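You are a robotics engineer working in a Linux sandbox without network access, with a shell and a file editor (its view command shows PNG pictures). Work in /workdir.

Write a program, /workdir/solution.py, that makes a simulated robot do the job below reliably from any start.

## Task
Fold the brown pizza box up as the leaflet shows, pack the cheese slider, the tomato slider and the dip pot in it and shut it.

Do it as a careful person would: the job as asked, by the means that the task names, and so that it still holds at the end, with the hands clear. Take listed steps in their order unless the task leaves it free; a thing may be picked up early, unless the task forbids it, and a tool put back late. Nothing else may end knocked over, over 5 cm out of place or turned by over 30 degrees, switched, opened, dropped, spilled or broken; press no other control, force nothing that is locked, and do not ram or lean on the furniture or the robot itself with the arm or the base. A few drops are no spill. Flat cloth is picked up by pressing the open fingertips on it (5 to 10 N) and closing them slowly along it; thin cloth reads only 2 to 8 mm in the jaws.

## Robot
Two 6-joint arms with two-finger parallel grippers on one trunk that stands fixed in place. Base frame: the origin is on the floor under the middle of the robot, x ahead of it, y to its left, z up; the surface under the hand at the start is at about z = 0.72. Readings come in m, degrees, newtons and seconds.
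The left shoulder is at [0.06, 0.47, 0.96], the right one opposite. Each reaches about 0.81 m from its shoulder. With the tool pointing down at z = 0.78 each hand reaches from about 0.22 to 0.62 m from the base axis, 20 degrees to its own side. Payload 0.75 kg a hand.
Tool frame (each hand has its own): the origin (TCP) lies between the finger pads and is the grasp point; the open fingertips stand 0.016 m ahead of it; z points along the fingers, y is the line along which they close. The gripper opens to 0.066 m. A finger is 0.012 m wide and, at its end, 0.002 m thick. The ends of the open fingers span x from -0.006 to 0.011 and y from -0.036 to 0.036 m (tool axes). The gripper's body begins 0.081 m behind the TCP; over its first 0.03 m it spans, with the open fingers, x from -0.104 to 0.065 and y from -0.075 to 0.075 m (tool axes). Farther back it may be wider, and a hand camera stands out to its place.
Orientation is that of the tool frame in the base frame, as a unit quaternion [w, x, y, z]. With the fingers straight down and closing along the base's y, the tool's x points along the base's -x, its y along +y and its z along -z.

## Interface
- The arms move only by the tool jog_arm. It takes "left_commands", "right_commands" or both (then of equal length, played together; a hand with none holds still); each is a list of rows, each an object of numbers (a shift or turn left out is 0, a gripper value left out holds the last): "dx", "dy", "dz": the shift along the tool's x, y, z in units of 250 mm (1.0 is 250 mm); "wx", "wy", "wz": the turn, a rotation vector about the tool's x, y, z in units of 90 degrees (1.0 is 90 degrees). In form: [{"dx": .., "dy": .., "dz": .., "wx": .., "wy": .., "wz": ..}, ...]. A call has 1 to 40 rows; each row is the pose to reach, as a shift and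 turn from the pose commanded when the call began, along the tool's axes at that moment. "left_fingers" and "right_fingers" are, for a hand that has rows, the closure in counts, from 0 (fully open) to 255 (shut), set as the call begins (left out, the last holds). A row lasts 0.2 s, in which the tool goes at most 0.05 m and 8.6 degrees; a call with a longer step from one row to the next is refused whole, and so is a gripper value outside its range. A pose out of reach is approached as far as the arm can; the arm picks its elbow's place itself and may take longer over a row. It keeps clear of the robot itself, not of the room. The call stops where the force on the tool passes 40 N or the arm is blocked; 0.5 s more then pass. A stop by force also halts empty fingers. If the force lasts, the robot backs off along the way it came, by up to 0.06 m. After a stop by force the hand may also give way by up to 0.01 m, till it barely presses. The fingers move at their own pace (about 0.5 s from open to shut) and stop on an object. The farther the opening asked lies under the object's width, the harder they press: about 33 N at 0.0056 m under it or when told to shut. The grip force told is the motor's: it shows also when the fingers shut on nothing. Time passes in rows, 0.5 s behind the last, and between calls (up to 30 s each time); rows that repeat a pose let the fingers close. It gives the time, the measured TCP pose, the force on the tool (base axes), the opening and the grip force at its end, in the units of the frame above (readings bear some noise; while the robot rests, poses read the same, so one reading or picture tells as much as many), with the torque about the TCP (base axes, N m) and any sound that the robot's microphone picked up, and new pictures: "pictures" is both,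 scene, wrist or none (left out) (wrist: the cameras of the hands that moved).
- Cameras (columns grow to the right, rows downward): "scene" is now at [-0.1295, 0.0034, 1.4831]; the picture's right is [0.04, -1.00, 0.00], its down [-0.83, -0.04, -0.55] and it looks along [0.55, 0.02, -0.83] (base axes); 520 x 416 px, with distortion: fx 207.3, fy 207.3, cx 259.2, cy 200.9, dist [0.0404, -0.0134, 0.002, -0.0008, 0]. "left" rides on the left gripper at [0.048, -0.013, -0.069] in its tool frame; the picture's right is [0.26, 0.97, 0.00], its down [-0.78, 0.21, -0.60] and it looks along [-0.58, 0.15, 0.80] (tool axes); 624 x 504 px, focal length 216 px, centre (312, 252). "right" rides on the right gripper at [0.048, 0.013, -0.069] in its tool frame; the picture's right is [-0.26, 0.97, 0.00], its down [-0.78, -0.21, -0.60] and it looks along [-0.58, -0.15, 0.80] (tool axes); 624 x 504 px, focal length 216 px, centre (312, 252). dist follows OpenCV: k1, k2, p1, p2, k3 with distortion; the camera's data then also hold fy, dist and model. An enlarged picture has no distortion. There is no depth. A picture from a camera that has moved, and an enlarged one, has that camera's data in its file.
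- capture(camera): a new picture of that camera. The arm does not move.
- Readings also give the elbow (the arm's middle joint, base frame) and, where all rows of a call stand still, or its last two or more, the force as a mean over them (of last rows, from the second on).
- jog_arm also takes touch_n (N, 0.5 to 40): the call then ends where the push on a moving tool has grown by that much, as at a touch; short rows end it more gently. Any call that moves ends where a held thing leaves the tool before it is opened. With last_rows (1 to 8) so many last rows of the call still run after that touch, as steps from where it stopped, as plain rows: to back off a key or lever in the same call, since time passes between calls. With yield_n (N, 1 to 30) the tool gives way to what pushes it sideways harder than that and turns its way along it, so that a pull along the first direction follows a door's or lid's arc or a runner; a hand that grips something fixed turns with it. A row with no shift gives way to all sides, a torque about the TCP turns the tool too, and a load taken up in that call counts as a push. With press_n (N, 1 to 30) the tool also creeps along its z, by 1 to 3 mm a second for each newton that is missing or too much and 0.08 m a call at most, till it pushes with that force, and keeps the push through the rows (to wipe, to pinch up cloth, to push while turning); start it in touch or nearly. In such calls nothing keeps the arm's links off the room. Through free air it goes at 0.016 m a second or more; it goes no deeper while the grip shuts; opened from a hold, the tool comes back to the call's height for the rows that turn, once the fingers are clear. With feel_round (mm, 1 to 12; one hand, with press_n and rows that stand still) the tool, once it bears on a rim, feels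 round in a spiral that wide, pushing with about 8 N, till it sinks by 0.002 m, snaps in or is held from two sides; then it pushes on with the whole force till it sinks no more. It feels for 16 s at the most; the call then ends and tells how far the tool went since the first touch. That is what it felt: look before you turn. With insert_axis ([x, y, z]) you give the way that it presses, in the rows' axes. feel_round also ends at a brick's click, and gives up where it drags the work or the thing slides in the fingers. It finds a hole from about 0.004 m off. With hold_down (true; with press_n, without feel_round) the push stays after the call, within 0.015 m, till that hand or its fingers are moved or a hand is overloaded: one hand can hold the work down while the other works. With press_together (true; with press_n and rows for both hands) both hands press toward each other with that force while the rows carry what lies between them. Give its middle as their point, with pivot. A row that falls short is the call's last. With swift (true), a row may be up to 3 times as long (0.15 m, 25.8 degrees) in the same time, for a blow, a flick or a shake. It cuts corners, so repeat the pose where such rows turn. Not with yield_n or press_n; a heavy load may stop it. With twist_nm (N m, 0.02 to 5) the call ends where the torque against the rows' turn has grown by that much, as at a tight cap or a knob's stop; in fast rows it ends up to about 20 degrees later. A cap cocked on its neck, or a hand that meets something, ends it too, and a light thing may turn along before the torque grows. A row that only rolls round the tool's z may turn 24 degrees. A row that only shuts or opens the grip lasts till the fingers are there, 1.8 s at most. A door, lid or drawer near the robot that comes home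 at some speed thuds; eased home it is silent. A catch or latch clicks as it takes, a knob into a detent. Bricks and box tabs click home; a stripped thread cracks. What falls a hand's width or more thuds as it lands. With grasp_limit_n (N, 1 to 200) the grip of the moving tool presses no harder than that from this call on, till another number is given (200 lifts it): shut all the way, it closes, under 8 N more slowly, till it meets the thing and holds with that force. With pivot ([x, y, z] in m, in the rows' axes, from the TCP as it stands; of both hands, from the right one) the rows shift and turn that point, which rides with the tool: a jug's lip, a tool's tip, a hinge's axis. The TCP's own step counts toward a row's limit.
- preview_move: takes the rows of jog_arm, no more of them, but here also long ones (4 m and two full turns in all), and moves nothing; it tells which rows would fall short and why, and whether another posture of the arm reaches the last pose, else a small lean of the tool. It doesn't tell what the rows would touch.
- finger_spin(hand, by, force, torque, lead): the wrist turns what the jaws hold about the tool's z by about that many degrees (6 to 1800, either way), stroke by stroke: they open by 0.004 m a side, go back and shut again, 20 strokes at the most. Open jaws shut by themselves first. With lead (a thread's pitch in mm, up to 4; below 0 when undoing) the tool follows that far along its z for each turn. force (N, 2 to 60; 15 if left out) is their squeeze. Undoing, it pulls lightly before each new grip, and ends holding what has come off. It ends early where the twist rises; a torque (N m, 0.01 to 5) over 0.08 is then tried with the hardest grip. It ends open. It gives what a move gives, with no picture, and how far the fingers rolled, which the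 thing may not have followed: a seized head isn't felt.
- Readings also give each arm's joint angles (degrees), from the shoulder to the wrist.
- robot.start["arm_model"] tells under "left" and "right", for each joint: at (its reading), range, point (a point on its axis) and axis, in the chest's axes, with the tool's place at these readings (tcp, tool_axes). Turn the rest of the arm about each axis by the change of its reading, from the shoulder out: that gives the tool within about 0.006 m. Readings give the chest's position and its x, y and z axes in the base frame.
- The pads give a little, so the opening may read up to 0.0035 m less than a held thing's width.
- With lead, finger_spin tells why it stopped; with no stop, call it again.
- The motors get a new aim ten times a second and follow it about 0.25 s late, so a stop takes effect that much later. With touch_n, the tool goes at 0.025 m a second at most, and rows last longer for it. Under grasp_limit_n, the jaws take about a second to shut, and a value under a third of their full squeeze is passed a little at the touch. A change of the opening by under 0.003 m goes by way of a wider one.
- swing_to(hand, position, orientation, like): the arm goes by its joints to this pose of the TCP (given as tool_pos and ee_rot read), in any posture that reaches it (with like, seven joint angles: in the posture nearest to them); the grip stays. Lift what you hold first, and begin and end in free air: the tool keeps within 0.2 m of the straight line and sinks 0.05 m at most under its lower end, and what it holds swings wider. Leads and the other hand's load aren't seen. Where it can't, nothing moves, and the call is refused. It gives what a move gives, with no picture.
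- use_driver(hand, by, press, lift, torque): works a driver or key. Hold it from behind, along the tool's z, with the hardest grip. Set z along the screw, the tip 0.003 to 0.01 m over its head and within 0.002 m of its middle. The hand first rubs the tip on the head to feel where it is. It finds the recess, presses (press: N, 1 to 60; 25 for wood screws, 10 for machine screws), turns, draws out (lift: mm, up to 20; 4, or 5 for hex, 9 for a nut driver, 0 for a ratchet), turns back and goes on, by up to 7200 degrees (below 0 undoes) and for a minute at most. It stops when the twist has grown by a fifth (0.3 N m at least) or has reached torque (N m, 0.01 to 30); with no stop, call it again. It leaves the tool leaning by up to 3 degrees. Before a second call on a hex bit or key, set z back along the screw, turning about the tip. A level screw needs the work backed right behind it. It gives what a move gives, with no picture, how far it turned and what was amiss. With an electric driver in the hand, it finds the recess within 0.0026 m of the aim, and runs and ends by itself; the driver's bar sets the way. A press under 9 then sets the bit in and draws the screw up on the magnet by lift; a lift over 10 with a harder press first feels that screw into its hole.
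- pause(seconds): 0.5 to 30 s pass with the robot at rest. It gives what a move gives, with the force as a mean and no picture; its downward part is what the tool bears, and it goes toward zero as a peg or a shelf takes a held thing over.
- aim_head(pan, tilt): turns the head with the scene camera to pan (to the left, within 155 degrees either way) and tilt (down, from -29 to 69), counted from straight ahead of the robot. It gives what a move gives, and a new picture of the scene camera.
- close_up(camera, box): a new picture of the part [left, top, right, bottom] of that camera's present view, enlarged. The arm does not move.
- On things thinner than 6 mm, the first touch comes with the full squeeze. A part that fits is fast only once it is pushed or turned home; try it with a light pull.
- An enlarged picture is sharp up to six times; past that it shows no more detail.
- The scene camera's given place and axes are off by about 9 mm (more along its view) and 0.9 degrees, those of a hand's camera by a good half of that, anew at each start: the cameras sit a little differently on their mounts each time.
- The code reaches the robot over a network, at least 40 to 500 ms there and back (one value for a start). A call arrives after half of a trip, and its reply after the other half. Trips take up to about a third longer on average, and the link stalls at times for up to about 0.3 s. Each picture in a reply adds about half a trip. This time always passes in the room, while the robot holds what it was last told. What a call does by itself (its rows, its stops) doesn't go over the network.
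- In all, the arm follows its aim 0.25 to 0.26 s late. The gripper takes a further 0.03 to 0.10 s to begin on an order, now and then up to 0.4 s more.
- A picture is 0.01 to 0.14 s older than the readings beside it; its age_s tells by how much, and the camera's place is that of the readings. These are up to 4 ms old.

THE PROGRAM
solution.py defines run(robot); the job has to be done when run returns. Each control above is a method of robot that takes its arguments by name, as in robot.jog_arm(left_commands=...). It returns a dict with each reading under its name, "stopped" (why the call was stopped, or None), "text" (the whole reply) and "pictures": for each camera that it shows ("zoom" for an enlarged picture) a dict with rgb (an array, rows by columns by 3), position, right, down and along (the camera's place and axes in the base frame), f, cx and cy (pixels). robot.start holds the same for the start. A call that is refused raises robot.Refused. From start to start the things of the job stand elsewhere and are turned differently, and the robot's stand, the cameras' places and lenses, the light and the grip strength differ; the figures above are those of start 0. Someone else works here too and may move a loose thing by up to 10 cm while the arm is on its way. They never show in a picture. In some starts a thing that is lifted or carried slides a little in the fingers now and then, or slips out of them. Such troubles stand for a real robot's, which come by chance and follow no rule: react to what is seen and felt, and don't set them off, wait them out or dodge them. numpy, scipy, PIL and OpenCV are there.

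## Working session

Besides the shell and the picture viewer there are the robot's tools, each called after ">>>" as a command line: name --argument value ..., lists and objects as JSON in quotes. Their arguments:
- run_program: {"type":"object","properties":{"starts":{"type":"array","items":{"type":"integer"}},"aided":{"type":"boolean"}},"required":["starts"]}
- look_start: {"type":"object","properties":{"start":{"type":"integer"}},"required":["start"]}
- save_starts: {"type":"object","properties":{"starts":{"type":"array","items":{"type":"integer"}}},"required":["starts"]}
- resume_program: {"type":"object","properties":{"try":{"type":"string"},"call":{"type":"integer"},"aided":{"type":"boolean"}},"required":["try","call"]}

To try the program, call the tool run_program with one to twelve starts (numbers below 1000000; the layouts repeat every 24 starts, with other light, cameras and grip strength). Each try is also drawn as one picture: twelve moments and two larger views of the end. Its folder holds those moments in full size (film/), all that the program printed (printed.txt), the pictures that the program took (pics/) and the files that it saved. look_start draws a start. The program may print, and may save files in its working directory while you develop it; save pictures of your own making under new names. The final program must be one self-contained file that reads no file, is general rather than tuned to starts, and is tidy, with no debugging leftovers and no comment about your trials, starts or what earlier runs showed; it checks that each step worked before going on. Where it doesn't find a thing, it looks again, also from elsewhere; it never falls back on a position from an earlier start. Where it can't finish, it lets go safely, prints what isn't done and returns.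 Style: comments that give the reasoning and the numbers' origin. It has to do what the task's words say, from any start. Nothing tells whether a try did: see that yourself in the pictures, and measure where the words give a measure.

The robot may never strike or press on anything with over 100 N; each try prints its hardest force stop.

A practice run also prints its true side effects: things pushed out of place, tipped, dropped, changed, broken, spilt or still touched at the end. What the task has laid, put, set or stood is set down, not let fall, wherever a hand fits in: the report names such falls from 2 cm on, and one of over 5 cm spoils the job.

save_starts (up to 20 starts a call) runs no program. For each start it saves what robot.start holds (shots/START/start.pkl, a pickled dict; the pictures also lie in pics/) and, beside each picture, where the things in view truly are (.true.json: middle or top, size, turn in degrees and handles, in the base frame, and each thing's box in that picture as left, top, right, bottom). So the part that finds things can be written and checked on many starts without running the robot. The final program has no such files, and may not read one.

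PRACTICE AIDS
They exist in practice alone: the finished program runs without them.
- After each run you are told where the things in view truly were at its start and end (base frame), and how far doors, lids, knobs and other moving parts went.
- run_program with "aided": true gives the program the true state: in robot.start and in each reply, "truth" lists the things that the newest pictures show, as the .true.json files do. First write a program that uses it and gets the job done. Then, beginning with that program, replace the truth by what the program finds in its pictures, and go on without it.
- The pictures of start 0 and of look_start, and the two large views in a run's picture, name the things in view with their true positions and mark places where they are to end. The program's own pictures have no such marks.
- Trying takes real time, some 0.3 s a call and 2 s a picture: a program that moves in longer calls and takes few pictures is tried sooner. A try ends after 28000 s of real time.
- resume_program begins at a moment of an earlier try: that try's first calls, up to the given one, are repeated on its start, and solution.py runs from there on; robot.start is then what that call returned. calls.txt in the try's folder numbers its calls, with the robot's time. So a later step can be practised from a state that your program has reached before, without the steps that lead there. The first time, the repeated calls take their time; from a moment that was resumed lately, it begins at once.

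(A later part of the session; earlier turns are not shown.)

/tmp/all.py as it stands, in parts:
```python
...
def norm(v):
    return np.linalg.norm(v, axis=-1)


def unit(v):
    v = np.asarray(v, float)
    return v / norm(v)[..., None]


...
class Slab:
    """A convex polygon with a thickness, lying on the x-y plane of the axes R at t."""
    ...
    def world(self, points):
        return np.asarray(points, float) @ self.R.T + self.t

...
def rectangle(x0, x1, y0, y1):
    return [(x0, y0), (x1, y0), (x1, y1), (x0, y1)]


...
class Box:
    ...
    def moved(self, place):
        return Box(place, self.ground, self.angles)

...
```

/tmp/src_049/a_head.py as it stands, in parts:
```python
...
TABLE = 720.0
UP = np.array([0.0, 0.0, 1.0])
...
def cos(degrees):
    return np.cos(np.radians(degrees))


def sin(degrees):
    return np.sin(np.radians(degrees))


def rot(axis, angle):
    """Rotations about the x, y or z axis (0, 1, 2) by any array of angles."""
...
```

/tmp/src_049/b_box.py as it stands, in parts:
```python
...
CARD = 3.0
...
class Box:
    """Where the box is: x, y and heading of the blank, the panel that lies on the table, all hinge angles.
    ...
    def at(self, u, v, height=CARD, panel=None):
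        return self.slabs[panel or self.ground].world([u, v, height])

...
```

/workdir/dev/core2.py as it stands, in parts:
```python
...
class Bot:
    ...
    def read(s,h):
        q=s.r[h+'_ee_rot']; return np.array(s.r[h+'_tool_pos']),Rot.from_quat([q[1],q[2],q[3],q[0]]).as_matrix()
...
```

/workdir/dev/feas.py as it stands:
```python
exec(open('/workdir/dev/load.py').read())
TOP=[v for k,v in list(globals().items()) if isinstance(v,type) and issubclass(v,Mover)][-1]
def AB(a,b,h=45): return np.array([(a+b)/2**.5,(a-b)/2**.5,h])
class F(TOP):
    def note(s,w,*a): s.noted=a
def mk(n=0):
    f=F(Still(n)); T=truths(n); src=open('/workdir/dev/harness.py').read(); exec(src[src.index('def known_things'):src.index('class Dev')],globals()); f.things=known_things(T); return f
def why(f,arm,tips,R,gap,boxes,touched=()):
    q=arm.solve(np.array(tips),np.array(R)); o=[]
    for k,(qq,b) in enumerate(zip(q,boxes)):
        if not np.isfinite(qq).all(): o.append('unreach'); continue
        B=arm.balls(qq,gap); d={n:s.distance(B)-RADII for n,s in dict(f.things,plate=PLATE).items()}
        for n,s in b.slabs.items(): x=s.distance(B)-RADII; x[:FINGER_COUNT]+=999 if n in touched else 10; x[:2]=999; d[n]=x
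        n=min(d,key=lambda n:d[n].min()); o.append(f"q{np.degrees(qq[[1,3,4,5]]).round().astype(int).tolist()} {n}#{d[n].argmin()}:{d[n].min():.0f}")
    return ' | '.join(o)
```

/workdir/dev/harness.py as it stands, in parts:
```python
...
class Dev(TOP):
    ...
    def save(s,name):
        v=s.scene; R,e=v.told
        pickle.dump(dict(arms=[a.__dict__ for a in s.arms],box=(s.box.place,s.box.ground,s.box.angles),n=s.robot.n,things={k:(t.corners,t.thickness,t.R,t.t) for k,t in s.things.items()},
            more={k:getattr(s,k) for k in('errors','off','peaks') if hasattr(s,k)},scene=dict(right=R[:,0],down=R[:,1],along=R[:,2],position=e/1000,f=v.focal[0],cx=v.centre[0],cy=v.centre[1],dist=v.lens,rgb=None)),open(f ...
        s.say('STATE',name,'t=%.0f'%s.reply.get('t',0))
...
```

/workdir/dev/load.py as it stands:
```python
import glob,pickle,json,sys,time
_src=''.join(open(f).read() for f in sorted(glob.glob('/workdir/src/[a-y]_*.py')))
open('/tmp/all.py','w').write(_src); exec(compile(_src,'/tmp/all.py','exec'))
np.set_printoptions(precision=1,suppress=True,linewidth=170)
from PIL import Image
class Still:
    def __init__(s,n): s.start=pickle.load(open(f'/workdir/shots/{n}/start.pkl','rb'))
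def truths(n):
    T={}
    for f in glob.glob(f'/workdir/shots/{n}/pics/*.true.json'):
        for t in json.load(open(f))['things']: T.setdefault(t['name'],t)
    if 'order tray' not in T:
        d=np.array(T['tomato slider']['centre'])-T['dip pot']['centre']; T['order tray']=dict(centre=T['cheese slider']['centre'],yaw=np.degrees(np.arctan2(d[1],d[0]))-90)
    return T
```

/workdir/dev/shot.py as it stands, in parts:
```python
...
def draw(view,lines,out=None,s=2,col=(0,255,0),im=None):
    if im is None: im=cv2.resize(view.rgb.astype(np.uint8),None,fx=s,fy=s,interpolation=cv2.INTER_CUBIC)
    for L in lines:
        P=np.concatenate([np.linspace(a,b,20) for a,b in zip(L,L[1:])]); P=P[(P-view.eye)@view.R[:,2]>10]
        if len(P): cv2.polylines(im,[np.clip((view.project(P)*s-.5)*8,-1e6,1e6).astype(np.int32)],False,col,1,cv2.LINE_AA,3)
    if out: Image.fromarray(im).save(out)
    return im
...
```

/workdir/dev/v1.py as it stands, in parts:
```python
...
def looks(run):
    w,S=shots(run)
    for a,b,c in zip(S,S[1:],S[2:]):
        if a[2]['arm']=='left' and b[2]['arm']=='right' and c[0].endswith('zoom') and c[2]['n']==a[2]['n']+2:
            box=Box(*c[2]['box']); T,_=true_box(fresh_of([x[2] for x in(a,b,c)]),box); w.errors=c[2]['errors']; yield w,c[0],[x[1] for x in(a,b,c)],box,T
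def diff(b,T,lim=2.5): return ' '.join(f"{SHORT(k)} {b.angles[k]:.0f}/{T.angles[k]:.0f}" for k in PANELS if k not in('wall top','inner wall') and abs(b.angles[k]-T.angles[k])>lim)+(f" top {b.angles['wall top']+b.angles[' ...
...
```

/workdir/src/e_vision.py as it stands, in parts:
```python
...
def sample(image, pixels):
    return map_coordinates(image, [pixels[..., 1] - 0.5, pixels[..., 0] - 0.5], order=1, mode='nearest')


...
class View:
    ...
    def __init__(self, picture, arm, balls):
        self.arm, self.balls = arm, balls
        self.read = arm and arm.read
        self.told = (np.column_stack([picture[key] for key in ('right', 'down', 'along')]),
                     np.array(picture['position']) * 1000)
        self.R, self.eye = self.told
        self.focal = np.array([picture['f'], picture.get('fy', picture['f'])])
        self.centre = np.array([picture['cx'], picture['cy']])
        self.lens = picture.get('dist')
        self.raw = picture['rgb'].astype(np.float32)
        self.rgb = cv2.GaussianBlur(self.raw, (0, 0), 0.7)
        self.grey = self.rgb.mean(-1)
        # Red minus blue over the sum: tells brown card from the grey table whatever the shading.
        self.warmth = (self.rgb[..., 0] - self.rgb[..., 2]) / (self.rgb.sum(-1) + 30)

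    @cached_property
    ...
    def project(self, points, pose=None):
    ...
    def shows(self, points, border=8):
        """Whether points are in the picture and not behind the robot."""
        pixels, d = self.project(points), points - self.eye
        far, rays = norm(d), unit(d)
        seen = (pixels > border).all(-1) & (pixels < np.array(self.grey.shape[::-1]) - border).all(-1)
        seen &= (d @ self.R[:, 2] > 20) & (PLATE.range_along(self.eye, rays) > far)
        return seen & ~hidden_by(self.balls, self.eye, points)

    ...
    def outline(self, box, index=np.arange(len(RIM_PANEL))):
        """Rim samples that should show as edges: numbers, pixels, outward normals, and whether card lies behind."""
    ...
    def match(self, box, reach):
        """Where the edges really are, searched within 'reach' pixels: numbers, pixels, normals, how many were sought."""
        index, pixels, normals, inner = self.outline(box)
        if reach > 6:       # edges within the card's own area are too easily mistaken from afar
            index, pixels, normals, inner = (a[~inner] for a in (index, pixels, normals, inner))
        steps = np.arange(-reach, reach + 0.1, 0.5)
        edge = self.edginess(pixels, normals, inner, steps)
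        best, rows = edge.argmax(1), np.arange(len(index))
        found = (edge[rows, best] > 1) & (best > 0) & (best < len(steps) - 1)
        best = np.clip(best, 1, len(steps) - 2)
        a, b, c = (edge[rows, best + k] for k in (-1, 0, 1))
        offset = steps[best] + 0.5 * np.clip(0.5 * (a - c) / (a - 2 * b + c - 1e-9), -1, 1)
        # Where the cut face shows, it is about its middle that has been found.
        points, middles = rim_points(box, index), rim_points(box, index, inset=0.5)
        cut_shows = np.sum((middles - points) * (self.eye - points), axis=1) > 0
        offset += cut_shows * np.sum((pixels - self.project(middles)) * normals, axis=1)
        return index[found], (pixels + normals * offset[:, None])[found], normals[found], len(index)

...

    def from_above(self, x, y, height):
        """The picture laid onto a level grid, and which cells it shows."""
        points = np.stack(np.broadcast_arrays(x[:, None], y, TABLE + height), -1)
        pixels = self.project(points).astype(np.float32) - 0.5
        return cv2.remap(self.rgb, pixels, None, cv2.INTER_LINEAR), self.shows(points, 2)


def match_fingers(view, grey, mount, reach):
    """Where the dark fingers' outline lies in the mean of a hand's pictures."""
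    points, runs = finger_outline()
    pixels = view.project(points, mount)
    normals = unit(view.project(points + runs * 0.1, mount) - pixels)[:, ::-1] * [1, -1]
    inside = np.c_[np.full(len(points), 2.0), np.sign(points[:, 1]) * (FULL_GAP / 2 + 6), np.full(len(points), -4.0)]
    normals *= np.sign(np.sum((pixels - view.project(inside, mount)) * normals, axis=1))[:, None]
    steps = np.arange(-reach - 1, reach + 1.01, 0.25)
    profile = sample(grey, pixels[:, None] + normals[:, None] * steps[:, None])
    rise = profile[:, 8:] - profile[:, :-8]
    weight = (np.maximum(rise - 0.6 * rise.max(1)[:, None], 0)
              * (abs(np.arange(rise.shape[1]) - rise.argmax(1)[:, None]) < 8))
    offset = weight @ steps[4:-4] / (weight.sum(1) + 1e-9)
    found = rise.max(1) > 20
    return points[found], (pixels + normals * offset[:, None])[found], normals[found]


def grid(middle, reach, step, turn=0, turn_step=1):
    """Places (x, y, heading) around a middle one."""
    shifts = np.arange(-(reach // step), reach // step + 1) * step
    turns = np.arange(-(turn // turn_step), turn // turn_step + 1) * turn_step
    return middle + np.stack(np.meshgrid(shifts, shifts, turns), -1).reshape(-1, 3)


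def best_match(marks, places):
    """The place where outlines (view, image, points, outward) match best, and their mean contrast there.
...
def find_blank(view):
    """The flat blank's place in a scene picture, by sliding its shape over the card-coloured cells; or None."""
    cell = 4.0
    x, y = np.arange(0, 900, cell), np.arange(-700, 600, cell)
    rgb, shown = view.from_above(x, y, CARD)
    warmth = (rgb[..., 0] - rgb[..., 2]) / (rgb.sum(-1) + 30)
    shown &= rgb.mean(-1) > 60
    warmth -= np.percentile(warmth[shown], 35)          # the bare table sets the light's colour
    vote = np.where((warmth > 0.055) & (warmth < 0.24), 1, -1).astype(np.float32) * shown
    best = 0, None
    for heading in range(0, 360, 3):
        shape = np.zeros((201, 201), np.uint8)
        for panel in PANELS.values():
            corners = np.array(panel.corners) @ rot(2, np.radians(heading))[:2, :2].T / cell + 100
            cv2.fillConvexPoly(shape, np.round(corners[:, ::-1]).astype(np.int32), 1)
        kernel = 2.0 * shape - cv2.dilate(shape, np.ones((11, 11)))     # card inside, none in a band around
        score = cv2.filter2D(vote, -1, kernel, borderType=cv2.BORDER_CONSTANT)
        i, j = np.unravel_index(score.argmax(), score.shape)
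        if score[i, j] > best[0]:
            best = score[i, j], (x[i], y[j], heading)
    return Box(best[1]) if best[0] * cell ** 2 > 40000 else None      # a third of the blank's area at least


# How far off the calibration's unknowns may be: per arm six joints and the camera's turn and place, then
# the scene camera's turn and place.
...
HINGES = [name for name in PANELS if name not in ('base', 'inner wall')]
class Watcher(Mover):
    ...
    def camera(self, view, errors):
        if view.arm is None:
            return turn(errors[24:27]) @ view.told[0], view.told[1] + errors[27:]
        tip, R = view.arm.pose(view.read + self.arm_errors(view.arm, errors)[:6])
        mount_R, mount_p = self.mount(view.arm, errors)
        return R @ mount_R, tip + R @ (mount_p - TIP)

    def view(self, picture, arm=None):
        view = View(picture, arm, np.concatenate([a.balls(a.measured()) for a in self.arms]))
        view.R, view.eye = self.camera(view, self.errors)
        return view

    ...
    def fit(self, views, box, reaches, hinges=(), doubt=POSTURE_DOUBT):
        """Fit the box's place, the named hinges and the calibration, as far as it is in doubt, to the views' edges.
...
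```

```bash
cd /workdir && export OMP_NUM_THREADS=1 && cat > /tmp/a.py <<'E'
exec(open('/workdir/dev/v1.py').read().split("if __name__")[0])
out=[]
for w,name,views,box,T in looks('049'):
    if name in('416_zoom',):
        for v in views: v.R,v.eye=w.camera(v,w.errors)
        T2=T.moved(T.place+[-3.2,-1,-.2]); s=3
        for v in views:
            b2,_,sh=w.fit([v],T2,(5,3),HINGES); print(b2.place-T.place,diff(b2,T,1),sh)
            im=cv2.resize(v.raw.astype(np.uint8),None,fx=s,fy=s,interpolation=cv2.INTER_CUBIC)
            idx,px,nr,inner=v.outline(T2)
            for p,i in zip(px,inner): cv2.circle(im,tuple((p*s).astype(int)),2,(0,255,0) if not i else (0,255,255),-1)
            idx,px,nr,_=v.match(T2,5)
            for p in px: cv2.circle(im,tuple((p*s).astype(int)),2,(255,0,0),-1)
            out.append(im)
Image.fromarray(out[2]).save('/tmp/z.png')
E
python3 /tmp/a.py
```

```text
[-3.7 -3.4 -0.3] S+ 87/89 W+ 85/86 W- 90/95 top 157/179 0.6770833333333334
[-2.9 -2.8 -0.2] W+ 83/86 top 157/179 0.6329113924050633
[-4.2 -1.9  0.1] FW 87/90 F 70/71 W- 93/95 top 154/179 0.7513812154696132
```

View /tmp/z.png

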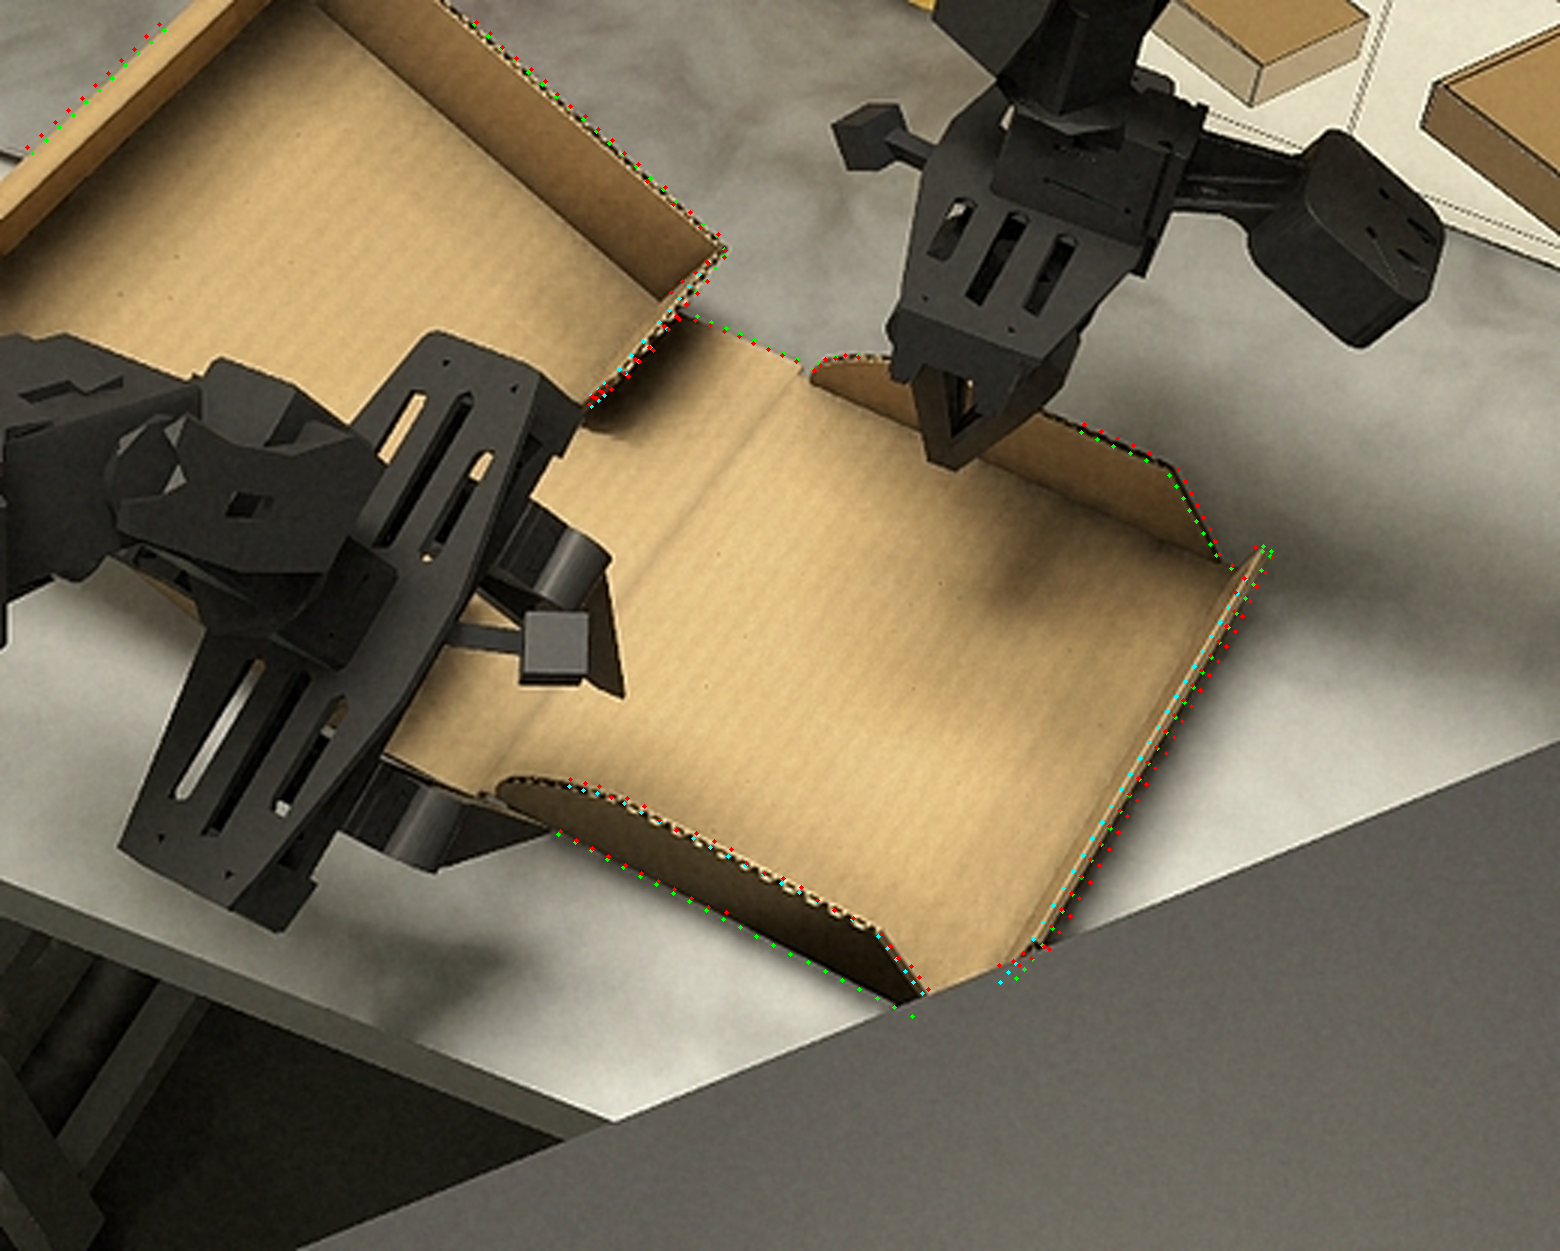

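```bash
cd /workdir && export OMP_NUM_THREADS=1 && sed -i 's/rim_points(box, index, inset=0.5)/rim_points(box, index, inset=0.35)/; s/# Where the cut face shows, it is about its middle that has been found./# Where the fluted cut face shows, the edge is found about a third of the way into it./' src/e_vision.py && cat > /tmp/a.py <<'E'
exec(open('/workdir/dev/feas.py').read())
for n in list(range(24))+list(range(120,140)):
    w=F(Still(n)); v=w.view(w.robot.start['pictures']['scene']); T=truths(n); t=time.time(); b=find_blank(v)
    c=T['brown pizza box']; d=b and b.place-np.r_[np.array(c['centre'][:2])*1000,c['yaw']-90]
    P=Box(np.r_[np.array(c['centre'][:2])*1000,c['yaw']-90]); pts=np.array([P.at(u,vv) for u in(40,80,120,170) for vv in(-60,0,60)]); ok=v.shows(pts)
    col=np.median([sample(v.rgb[...,k],v.project(pts[ok])) for k in range(3)],axis=1)
    pts=np.array([P.at(u,vv,0) for u,vv in((230,60),(230,0),(170,130),(100,180),(40,180))]); ok=v.shows(pts); tab=np.median([sample(v.rgb[...,k],v.project(pts[ok])) for k in range(3)],axis=1)
    print(n,d,'card',col,'table',tab,'%.1f'%(time.time()-t))
E
python3 /tmp/a.py
```

```text
0 [2. 5. 2.] card [253.8 234.4 186.4] table [199.  201.4 203.8] 0.8
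1 [-8. -5.  1.] card [226.2 192.3 144.1] table [192.6 187.9 182.9] 0.7
2 [-14.  -1.   0.] card [188.7 159.3 120.6] table [150.6 149.  149.2] 0.7
3 [-18.  18.   1.] card [226.  201.  151.1] table [192.7 197.2 194.8] 0.8
4 [2. 9. 3.] card [213.1 177.8 137.9] table [168.8 165.  166.3] 0.7
5 [-1. -9. -1.] card [240.9 217.5 173.4] table [216.  214.2 214.1] 0.7
6 [-6.  3. -2.] card [220.7 200.2 157.8] table [201.7 207.6 213. ] 0.8
7 [3. 3. 0.] card [239.7 201.7 149.6] table [182.9 180.4 176.9] 0.7
8 [10.  1. -2.] card [209.9 183.9 138.7] table [160.8 164.1 164.5] 0.7
9 [ 9. -3. -1.] card [222.9 194.5 151.8] table [182.5 183.1 187.3] 0.8
10 [ 7. 24.  1.] card [250.3 218.7 166.6] table [201.8 189.  167.3] 0.7
11 [4. 0. 2.] card [218.4 187.2 148.8] table [164.6 163.  167.3] 0.7
12 [-5. -1.  0.] card [240.9 210.7 156.7] table [201.2 199.5 191.1] 0.8
13 [ -1. -26.  -1.] card [250.3 236.1 194.2] table [226.8 229.6 235.5] 0.7
14 [  0. -16.   1.] card [248.2 219.9 166.9] table [204.1 206.1 203.6] 0.7
15 [23.  2. -1.] card [216.4 187.7 147.6] table [197.3 196.7 197.5] 0.8
16 [ 14. -19.   0.] card [208.8 173.7 127.8] table [186.8 180.7 176. ] 0.7
17 None card [254.6 254.5 216.5] table [241.4 241.1 244.8] 0.7
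18 [16. -5. -2.] card [217.3 183.9 125.8] table [184.9 180.8 161.1] 0.8
19 [  4. -14.   1.] card [232.3 186.  132.2] table [192.8 176.9 163. ] 0.7
20 [-15.  11.  -3.] card [182.6 151.5 100.9] table [172.6 168.1 154.2] 0.7
21 [-6. -7. -1.] card [205.5 176.2 127.4] table [195.6 196.8 189.5] 0.8
22 [ 2. 14.  0.] card [236.5 204.1 159.4] table [197.3 192.7 195.9] 0.7
23 [ 1. 13.  0.] card [202.9 178.2 136.9] table [171.1 177.  179.3] 0.7
120 [-18.  10.   2.] card [227.4 203.7 153.2] table [180.5 188.  184.1] 0.8
121 [-4. 11. -2.] card [207.1 187.1 141.4] table [181.7 191.8 190.3] 0.7
122 [-6. -1.  0.] card [237.3 188.2 125.8] table [193.5 178.4 157.8] 0.7
123 [ 6.  2. -2.] card [231.8 195.3 141.9] table [202.2 192.7 180.6] 0.8
124 [-30.  -7.   0.] card [204.3 181.6 139.3] table [173.1 176.3 171.6] 0.7
125 [ -5. -13.  -1.] card [236.5 211.4 159.4] table [208.8 212.  206.7] 0.7
126 [10. -1.  1.] card [228.8 182.5 128.2] table [205.6 190.1 176.2] 0.8
127 [-13. -17.   0.] card [235.1 200.2 149.9] table [159.7 158.3 153.2] 0.7
128 [-2. -3.  1.] card [205.2 170.6 120. ] table [163.  157.9 147.3] 0.7
129 [29. 13. -1.] card [213.8 193.3 155.7] table [210.3 196.2 168.6] 0.8
130 [-17.  12.  -2.] card [223.2 191.2 144.2] table [181.2 178.5 174.7] 0.7
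131 [ 12. -11.   2.] card [180.3 158.  126.2] table [146.6 152.2 154.5] 0.7
132 [31. -5.  0.] card [238.  196.4 140.1] table [207.2 194.7 180.3] 0.8
133 [15. -6. -1.] card [192.  157.  110.2] table [168.5 161.2 151.2] 0.7
134 [-4. -4. -2.] card [227.2 189.2 145. ] table [192.1 187.5 189.1] 0.8
135 [-1. 14.  2.] card [230.9 191.9 147.4] table [210.4 202.7 203.1] 0.8
136 [14. 13.  0.] card [187.6 163.9 127.6] table [165.5 158.4 151.1] 0.7
137 [-8.  0.  1.] card [223.  199.5 149.3] table [192.1 191.7 184. ] 0.7
138 [ 12. -21.  -2.] card [244.6 207.5 148.8] table [218.7 214.2 199.7] 0.7
139 [-20.  -6.   1.] card [201.2 177.2 138.8] table [156.6 157.6 160.4] 0.7
```

```bash
cd /workdir && export OMP_NUM_THREADS=1 && python3 - <<'E'
p='src/e_vision.py'; s=open(p).read()
s=s.replace('''        # Red minus blue over the sum: tells brown card from the grey table whatever the shading.
        self.warmth = (self.rgb[..., 0] - self.rgb[..., 2]) / (self.rgb.sum(-1) + 30)
''','''        # Red minus blue over the sum tells brown card from the grey table whatever the shading.
        # Where the red is overexposed, up to half of that difference is lost.
        red, _, blue = np.moveaxis(self.rgb, -1, 0)
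        self.warmth = (red - blue) / (self.rgb.sum(-1) + 30) * np.interp(red, [243, 255], [1, 1.8])
''')
a=s.index("    def from_above("); b=s.index("def match_fingers")
s=s[:a]+'''    def stronger(self, channel, than, least):
        """From 0 to 1: where a colour outweighs another by the logarithm 'least' more than it does in grey things.

        Patches much wider than the food, such as clothes, are left out.
        """
        ratio = np.log((self.rgb[..., channel] + 10) / (self.rgb[..., than] + 10))
        image = np.clip((ratio - np.percentile(ratio[self.grey > 60], 25) - least) / 0.4, 0, 1) * (self.grey > 25)
        if self.arm is None:
            width = int(0.08 * self.focal[0]) | 1       # 80 mm, a metre off
            image = cv2.morphologyEx(image, cv2.MORPH_TOPHAT, np.ones((width, width), np.uint8))
        return image


'''+s[b:]
a=s.index("    cell = 4.0"); b=s.index("    best = 0, None\n    for heading")
s=s[:a]+'''    cell = 4.0
    x, y = np.arange(0, 900, cell), np.arange(-700, 600, cell)
    points = np.stack(np.broadcast_arrays(x[:, None], y, TABLE + CARD), -1)
    warmth, grey = (sample(image, view.project(points)) for image in (view.warmth, view.grey))
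    shown = view.shows(points, 2) & (grey > 60)
    warmth -= np.percentile(warmth[shown], 35)          # the bare table sets the light's colour
    vote = np.where((warmth > 0.05) & (warmth < 0.24), 1, -1).astype(np.float32) * shown
'''+s[b:]
s=s.replace('''# How far off the calibration's unknowns''','''def rectangle_marks(length, width):
    """Points along the sides of a rectangle about the origin, and the outward direction at each."""
    outward = np.repeat([(1.0, 0, 0), (0, 1, 0), (-1, 0, 0), (0, -1, 0)], 14, axis=0)
    along = np.cross(UP, outward) * np.tile(np.linspace(-0.93, 0.93, 14), 4)[:, None]
    return (outward + along) * [length / 2, width / 2, 0], outward


def find_leaflet(view, box):
    """The leaflet's stand: a white board of 420 x 328 mm that leans back at 54 degrees and faces the work."""
    points, outward = rectangle_marks(420, 328)
    lean, middle = rot(0, np.radians(54)), UP * (TABLE + 164 * sin(54))
    white = np.log(view.rgb.min(-1) + 20) / 0.2
    places = grid([450, 0, 0], 650, 25, 180, 6)
    toward = (box.place - places)[:, :2]
    places = places[(np.sum(unit(toward) * np.c_[sin(places[:, 2]), -cos(places[:, 2])], axis=1) > 0.75)
                    & (abs(norm(toward) - 400) < 200) & (places[:, 0] > 200)]
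    for step in (16, 6, 3):
        place, contrast = best_match([(view, white, points @ lean.T + middle, outward @ lean.T * step)], places)
        places = grid(place, 2.5 * step, step / 2.5, step / 2, step / 10)
    R = rot(2, np.radians(place[2])) @ lean
    return Slab(rectangle(-210, 210, -200, 164), 60, R, place * [1, 1, 0] + middle - R[:, 2] * 60), contrast


# How far off the calibration's unknowns''')
open(p,'w').write(s)
E
cat > /tmp/a.py <<'E'
exec(open('/workdir/dev/feas.py').read())
ims=[]
exec(open('/workdir/dev/shot.py').read())
for n in list(range(24))+list(range(120,140)):
    w=F(Still(n)); v=w.view(w.robot.start['pictures']['scene']); T=truths(n); b=find_blank(v)
    c=T['brown pizza box']; d=b and b.place-np.r_[np.array(c['centre'][:2])*1000,c['yaw']-90]
    t=time.time(); L,con=find_leaflet(v,b); c=L.world([0,0,60]); yaw=np.degrees(np.arctan2(L.R[1,0],L.R[0,0]))
    T=truths(n%24)|T; tl=T.get('pizza box leaflet')
    print(n,d,'leaf',c,round(yaw),'%.2f'%con,tl and (c-np.array(tl['centre'])*1000,round(yaw-tl['yaw'])),'%.1f'%(time.time()-t))
E
python3 /tmp/a.py
```

```text
0 [2. 5. 2.] leaf [ 454.  -527.4  852.7] -135 0.72 (array([13. ,  8.6, -0.3]), 3) 0.3
1 [-8. -5.  1.] leaf [ 407.  -516.8  852.7] -130 0.61 (array([ 0. , -6.8, -0.3]), 1) 0.3
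2 [-14.  -1.   0.] leaf [ 500.  -443.6  852.7] -137 0.63 None 0.3
3 [-18.  18.   1.] leaf [ 491.2 -450.   852.7] -132 0.67 None 0.3
4 [2. 9. 3.] leaf [ 500.  -490.2  852.7] -138 0.71 (array([ 6. ,  8.8, -0.3]), 2) 0.3
5 [-1. -9. -1.] leaf [ 446.  -385.4  852.7] -143 0.34 None 0.3
6 [-6.  3. -2.] leaf [ 481.4 -585.4  852.7] -139 0.70 None 0.3
7 [7. 3. 0.] leaf [ 442.6 -506.4  852.7] -133 0.60 (array([12.6,  4.6, -0.3]), 0) 0.3
8 [10. -3.  1.] leaf [ 525.  -471.   852.7] -139 0.70 (array([ 8. , -2. , -0.3]), 0) 0.3
9 [ 9. -3. -1.] leaf [ 454.  -545.   852.7] -134 0.57 (array([  1. , -16. ,  -0.3]), -2) 0.3
10 [ 7. 24.  1.] leaf [ 572.6 -479.   852.7] -137 0.67 None 0.3
11 [4. 0. 2.] leaf [ 378.4 -437.2  852.7] -142 0.27 None 0.3
12 [-5. -1.  0.] leaf [ 481.4 -515.2  852.7] -131 0.60 (array([-0.6, -1.2, -0.3]), 1) 0.3
13 [ -1. -22.  -1.] leaf [254.    6.4 852.7] 35 0.27 None 0.3
14 [  0. -16.   1.] leaf [ 519.2 -479.8  852.7] -131 0.64 (array([  0.2, -27.8,  -0.3]), 1) 0.3
15 [23.  2. -1.] leaf [ 546.  -470.2  852.7] -133 0.60 None 0.3
16 [ 14. -19.   0.] leaf [ 529.8 -499.2  852.7] -134 0.59 None 0.3
17 [8. 8. 1.] leaf [ 471.  -533.8  852.7] -134 0.57 (array([-2. , 10.2, -0.3]), -2) 0.3
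18 [16. -9. -2.] leaf [ 500.  -461.2  852.7] -137 0.65 (array([  5. , -18.2,  -0.3]), -2) 0.3
19 [  4. -14.   1.] leaf [ 475.  -556.4  852.7] -139 0.60 None 0.3
20 [-11.  11.  -3.] leaf [ 433.8 -529.   852.7] -142 0.65 (array([-15.2,   9. ,  -0.3]), -1) 0.3
21 [-6. -7.  2.] leaf [ 383.8 -452.4  852.7] -150 0.26 None 0.4
22 [ 2. 14.  0.] leaf [ 425.  -487.8  852.7] -153 0.39 (array([-17. ,  39.2,  -0.3]), -10) 0.3
23 [ 1. 13.  0.] leaf [ 434.4 -498.2  852.7] -137 0.66 (array([ 6.4, 14.8, -0.3]), 0) 0.3
120 [-18.  10.   2.] leaf [ 431.4 -521.6  852.7] -137 0.70 (array([-9.6, 14.4, -0.3]), 1) 0.3
121 [-4. 11. -2.] leaf [ 404.  -500.   852.7] -131 0.66 (array([-3. , 10. , -0.3]), 0) 0.3
122 [-6. -1.  0.] leaf [ 504.8 -451.6  852.7] -139 0.65 None 0.4
123 [ 6.  2. -2.] leaf [ 504.  -479.8  852.7] -135 0.63 (array([-4. , -9.8, -0.3]), -1) 0.3
124 [-30.  -7.   0.] leaf [ 468.6 -502.4  852.7] -139 0.66 (array([-25.4,  -3.4,  -0.3]), 1) 0.3
125 [ -5. -13.  -1.] leaf [ 381.4 -317.   852.7] -144 0.35 None 0.4
126 [10. -1.  1.] leaf [ 500.  -585.4  852.7] -136 0.58 None 0.3
127 [-13. -17.   0.] leaf [ 421.  -527.4  852.7] -131 0.59 (array([ -9. , -16.4,  -0.3]), 2) 0.3
128 [-2. -3.  1.] leaf [ 516.8 -473.4  852.7] -139 0.78 (array([-0.2, -4.4, -0.3]), 0) 0.3
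129 [29.  9. -1.] leaf [ 452.4 -499.   852.7] -134 0.57 (array([-0.6, 30. , -0.3]), -2) 0.3
130 [-13.  16.  -2.] leaf [448.2  -5.8 852.7] -18 0.35 None 0.3
131 [ 12. -11.   2.] leaf [ 458.8 -546.   852.7] -133 0.63 None 0.3
132 [31. -5.  0.] leaf [ 469.2 -463.8  852.7] -155 0.36 (array([-12.8,  50.2,  -0.3]), -23) 0.4
133 [15. -6. -1.] leaf [328.4  90.2 852.7] 43 0.43 None 0.4
134 [-4. -8.  1.] leaf [ 512.8 -458.8  852.7] -132 0.70 (array([-6.2, -6.8, -0.3]), 0) 0.3
135 [-1. 14.  2.] leaf [ 450.8 -358.   852.7] -135 0.40 None 0.3
136 [14. 13.  0.] leaf [ 525.  -465.2  852.7] -135 0.69 None 0.3
137 [-8.  0.  1.] leaf [ 467.  -535.4  852.7] -130 0.68 (array([-6. ,  8.6, -0.3]), 2) 0.3
138 [ 12. -21.  -2.] leaf [ 500.8 -476.6  852.7] -135 0.55 (array([  5.8, -32.6,  -0.3]), 0) 0.3
139 [-20.  -6.   1.] leaf [ 445.2 -540.2  852.7] -138 0.61 None 0.3
```

```bash
cd /workdir && export OMP_NUM_THREADS=1 && python3 - <<'E'
p='src/e_vision.py'; s=open(p).read()
s=s.replace("places = grid([450, 0, 0], 650, 25, 180, 6)","places = grid([450, 0, 0], 650, 14, 180, 4)")
open(p,'w').write(s)
E
python3 /tmp/a.py | cut -c1-120 | awk '{ for(i=1;i<=NF;i++) if ($i ~ /^0\.[0-4][0-9]$/) print }'; python3 /tmp/a.py | tail -3
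```

```text
5 [-1. -9. -1.] leaf [ 448.4 -387.6  852.7] -143 0.35 None 1.3
12 [-5. -1.  0.] leaf [ 429.2 -468.4  852.7] -152 0.34 (array([-52.8,  45.6,  -0.3]), -20) 1.2
22 [ 2. 14.  0.] leaf [ 424.4 -484.8  852.7] -152 0.39 (array([-17.6,  42.2,  -0.3]), -9) 1.6
126 [10. -1.  1.] leaf [ 386.4 -432.4  852.7] -143 0.27 None 1.1
132 [31. -5.  0.] leaf [ 445.2 -463.6  852.7] -138 0.39 (array([-36.8,  50.4,  -0.3]), -6) 1.3
135 [-1. 14.  2.] leaf [ 450.8 -358.   852.7] -135 0.40 None 1.7
137 [-8.  0.  1.] leaf [ 467.6 -538.4  852.7] -132 0.68 (array([-5.4,  5.6, -0.3]), 0) 1.0
138 [ 12. -21.  -2.] leaf [ 500.8 -476.   852.7] -136 0.55 (array([  5.8, -32. ,  -0.3]), -1) 1.1
139 [-20.  -6.   1.] leaf [ 445.2 -540.8  852.7] -138 0.60 None 1.1
```

```bash
cd /workdir && export OMP_NUM_THREADS=1 && cat > /tmp/b.py <<'E'
exec(open('/workdir/dev/shot.py').read())
ims=[]
for n in (5,12,22,126,132,135):
    w=F(Still(n)); v=w.view(w.robot.start['pictures']['scene']); b=find_blank(v)
    L,con=find_leaflet(v,b); 
    white = np.log(v.rgb.min(-1) + 20) / 0.2+v.blind
    im=cv2.resize(np.where(np.isnan(v.blind)[...,None],v.rgb*[.6,.6,1],v.rgb).astype(np.uint8),None,fx=2,fy=2)
    ims.append(draw(v,[L.world([(x,y,60) for x,y in((-210,-164),(210,-164),(210,164),(-210,164),(-210,-164))])],im=im)[100:600,400:])
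Image.fromarray(np.concatenate([np.concatenate(ims[:3],1),np.concatenate(ims[3:],1)])).save('/tmp/z.png')
E
python3 /tmp/b.py
```

```text
(no output)
```

View /tmp/z.png

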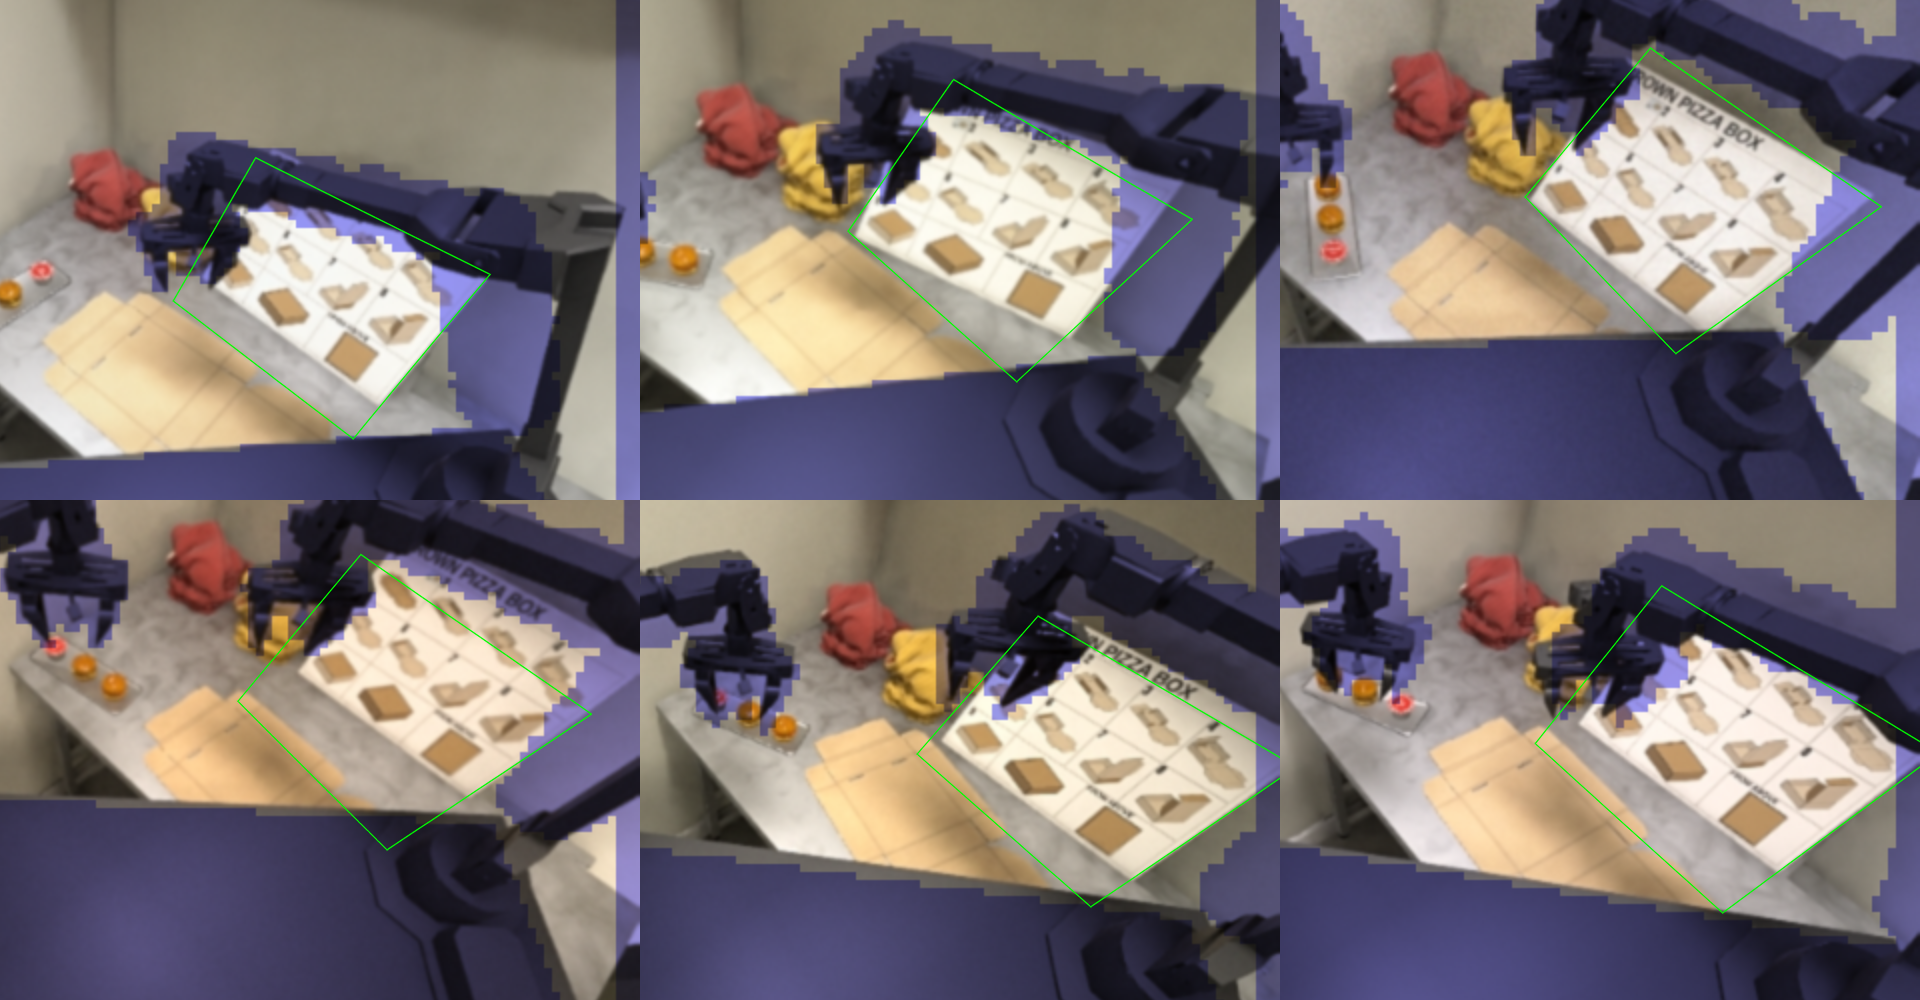

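```bash
cd /workdir && export OMP_NUM_THREADS=1 && python3 - <<'E'
p='src/e_vision.py'; s=open(p).read()
s=s.replace("    white = np.log(view.rgb.min(-1) + 20) / 0.2\n","    white = np.log(cv2.morphologyEx(view.rgb.min(-1), cv2.MORPH_CLOSE, np.ones((17, 17))) + 20) / 0.2\n")
s=s.replace("places = grid([450, 0, 0], 650, 14, 180, 4)","places = grid([450, 0, 0], 650, 20, 180, 5)")
open(p,'w').write(s)
E
python3 /tmp/a.py | cut -c1-120 | cut -d']' -f2-
```

```text
 leaf [ 456.4 -527.2  852.7] -136 0.72 (array([15.4,  8.8, -0.3]), 2) 0.5
 leaf [ 382.8 -500.   852.7] -141 0.42 (array([-24.2,  10. ,  -0.3]), -10) 0.5
 leaf [ 501.2 -447.2  852.7] -138 0.56 None 0.6
 leaf [ 494.  -451.2  852.7] -133 0.53 None 0.5
 leaf [ 503.6 -491.2  852.7] -139 0.60 (array([ 9.6,  7.8, -0.3]), 1) 0.6
 leaf [ 507.6 -462.4  852.7] -144 0.44 None 0.6
 leaf [ 486.  -589.6  852.7] -138 0.55 None 0.5
 leaf [ 443.6 -508.8  852.7] -133 0.56 (array([13.6,  2.2, -0.3]), 0) 0.5
 leaf [ 525.2 -473.6  852.7] -139 0.63 (array([ 8.2, -4.6, -0.3]), 0) 0.5
 leaf [ 454.8 -544.8  852.7] -133 0.47 (array([  1.8, -15.8,  -0.3]), -1) 0.5
 leaf [ 574.  -482.4  852.7] -135 0.58 None 0.5
 leaf [ 447.6 -528.8  852.7] -134 0.52 None 0.5
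 leaf [ 483.6 -517.6  852.7] -132 0.54 (array([ 1.6, -3.6, -0.3]), 0) 0.5
 leaf [ 516.4 -468.8  852.7] -140 0.46 None 0.5
 leaf [ 521.2 -480.   852.7] -132 0.61 (array([  2.2, -28. ,  -0.3]), 0) 0.5
 leaf [ 547.6 -470.4  852.7] -132 0.49 None 0.6
 leaf [ 532.4 -501.6  852.7] -136 0.47 None 0.6
 leaf [ 470.  -532.8  852.7] -134 0.56 (array([-3. , 11.2, -0.3]), -2) 0.4
 leaf [ 501.2 -462.4  852.7] -137 0.59 (array([  6.2, -19.4,  -0.3]), -2) 0.6
 leaf [ 478.8 -564.   852.7] -136 0.41 None 0.5
 leaf [ 437.2 -536.   852.7] -141 0.51 (array([-11.8,   2. ,  -0.3]), 0) 0.5
 leaf [ 456.4 -544.8  852.7] -138 0.42 None 0.5
 leaf [ 447.6 -512.8  852.7] -143 0.60 (array([ 5.6, 14.2, -0.3]), 0) 0.5
 leaf [ 432.4 -498.4  852.7] -136 0.66 (array([ 4.4, 14.6, -0.3]), 1) 0.6
 leaf [ 434.8 -527.2  852.7] -136 0.56 (array([-6.2,  8.8, -0.3]), 2) 0.5
 leaf [ 406.  -499.2  852.7] -131 0.65 (array([-1. , 10.8, -0.3]), 0) 0.5
 leaf [ 503.6 -456.8  852.7] -139 0.57 None 0.6
 leaf [ 507.6 -480.   852.7] -135 0.52 (array([ -0.4, -10. ,  -0.3]), -1) 0.6
 leaf [ 470.  -506.4  852.7] -138 0.59 (array([-24. ,  -7.4,  -0.3]), 2) 0.4
 leaf [ 503.6 -475.2  852.7] -143 0.42 None 0.6
 leaf [ 501.2 -590.4  852.7] -137 0.39 None 0.5
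 leaf [ 420.4 -528.   852.7] -132 0.56 (array([ -9.6, -17. ,  -0.3]), 1) 0.4
 leaf [ 517.2 -473.6  852.7] -139 0.69 (array([ 0.2, -4.6, -0.3]), 0) 0.5
 leaf [ 453.2 -499.2  852.7] -134 0.57 (array([ 0.2, 29.8, -0.3]), -2) 0.5
 leaf [ 543.6 -484.8  852.7] -138 0.42 None 0.5
 leaf [ 460.4 -546.4  852.7] -133 0.55 None 0.5
 leaf [ 443.6 -469.6  852.7] -151 0.35 (array([-38.4,  44.4,  -0.3]), -19) 0.5
 leaf [ 521.2 -460.   852.7] -140 0.45 None 0.6
 leaf [ 514.  -461.6  852.7] -132 0.62 (array([-5. , -9.6, -0.3]), 0) 0.5
 leaf [ 536.4 -445.6  852.7] -132 0.55 None 0.6
 leaf [ 527.6 -466.4  852.7] -136 0.61 None 0.6
 leaf [ 467.6 -537.6  852.7] -131 0.64 (array([-5.4,  6.4, -0.3]), 1) 0.5
 leaf [ 503.6 -477.6  852.7] -135 0.44 (array([  8.6, -33.6,  -0.3]), 0) 0.5
 leaf [ 450.  -541.6  852.7] -138 0.52 None 0.6
```

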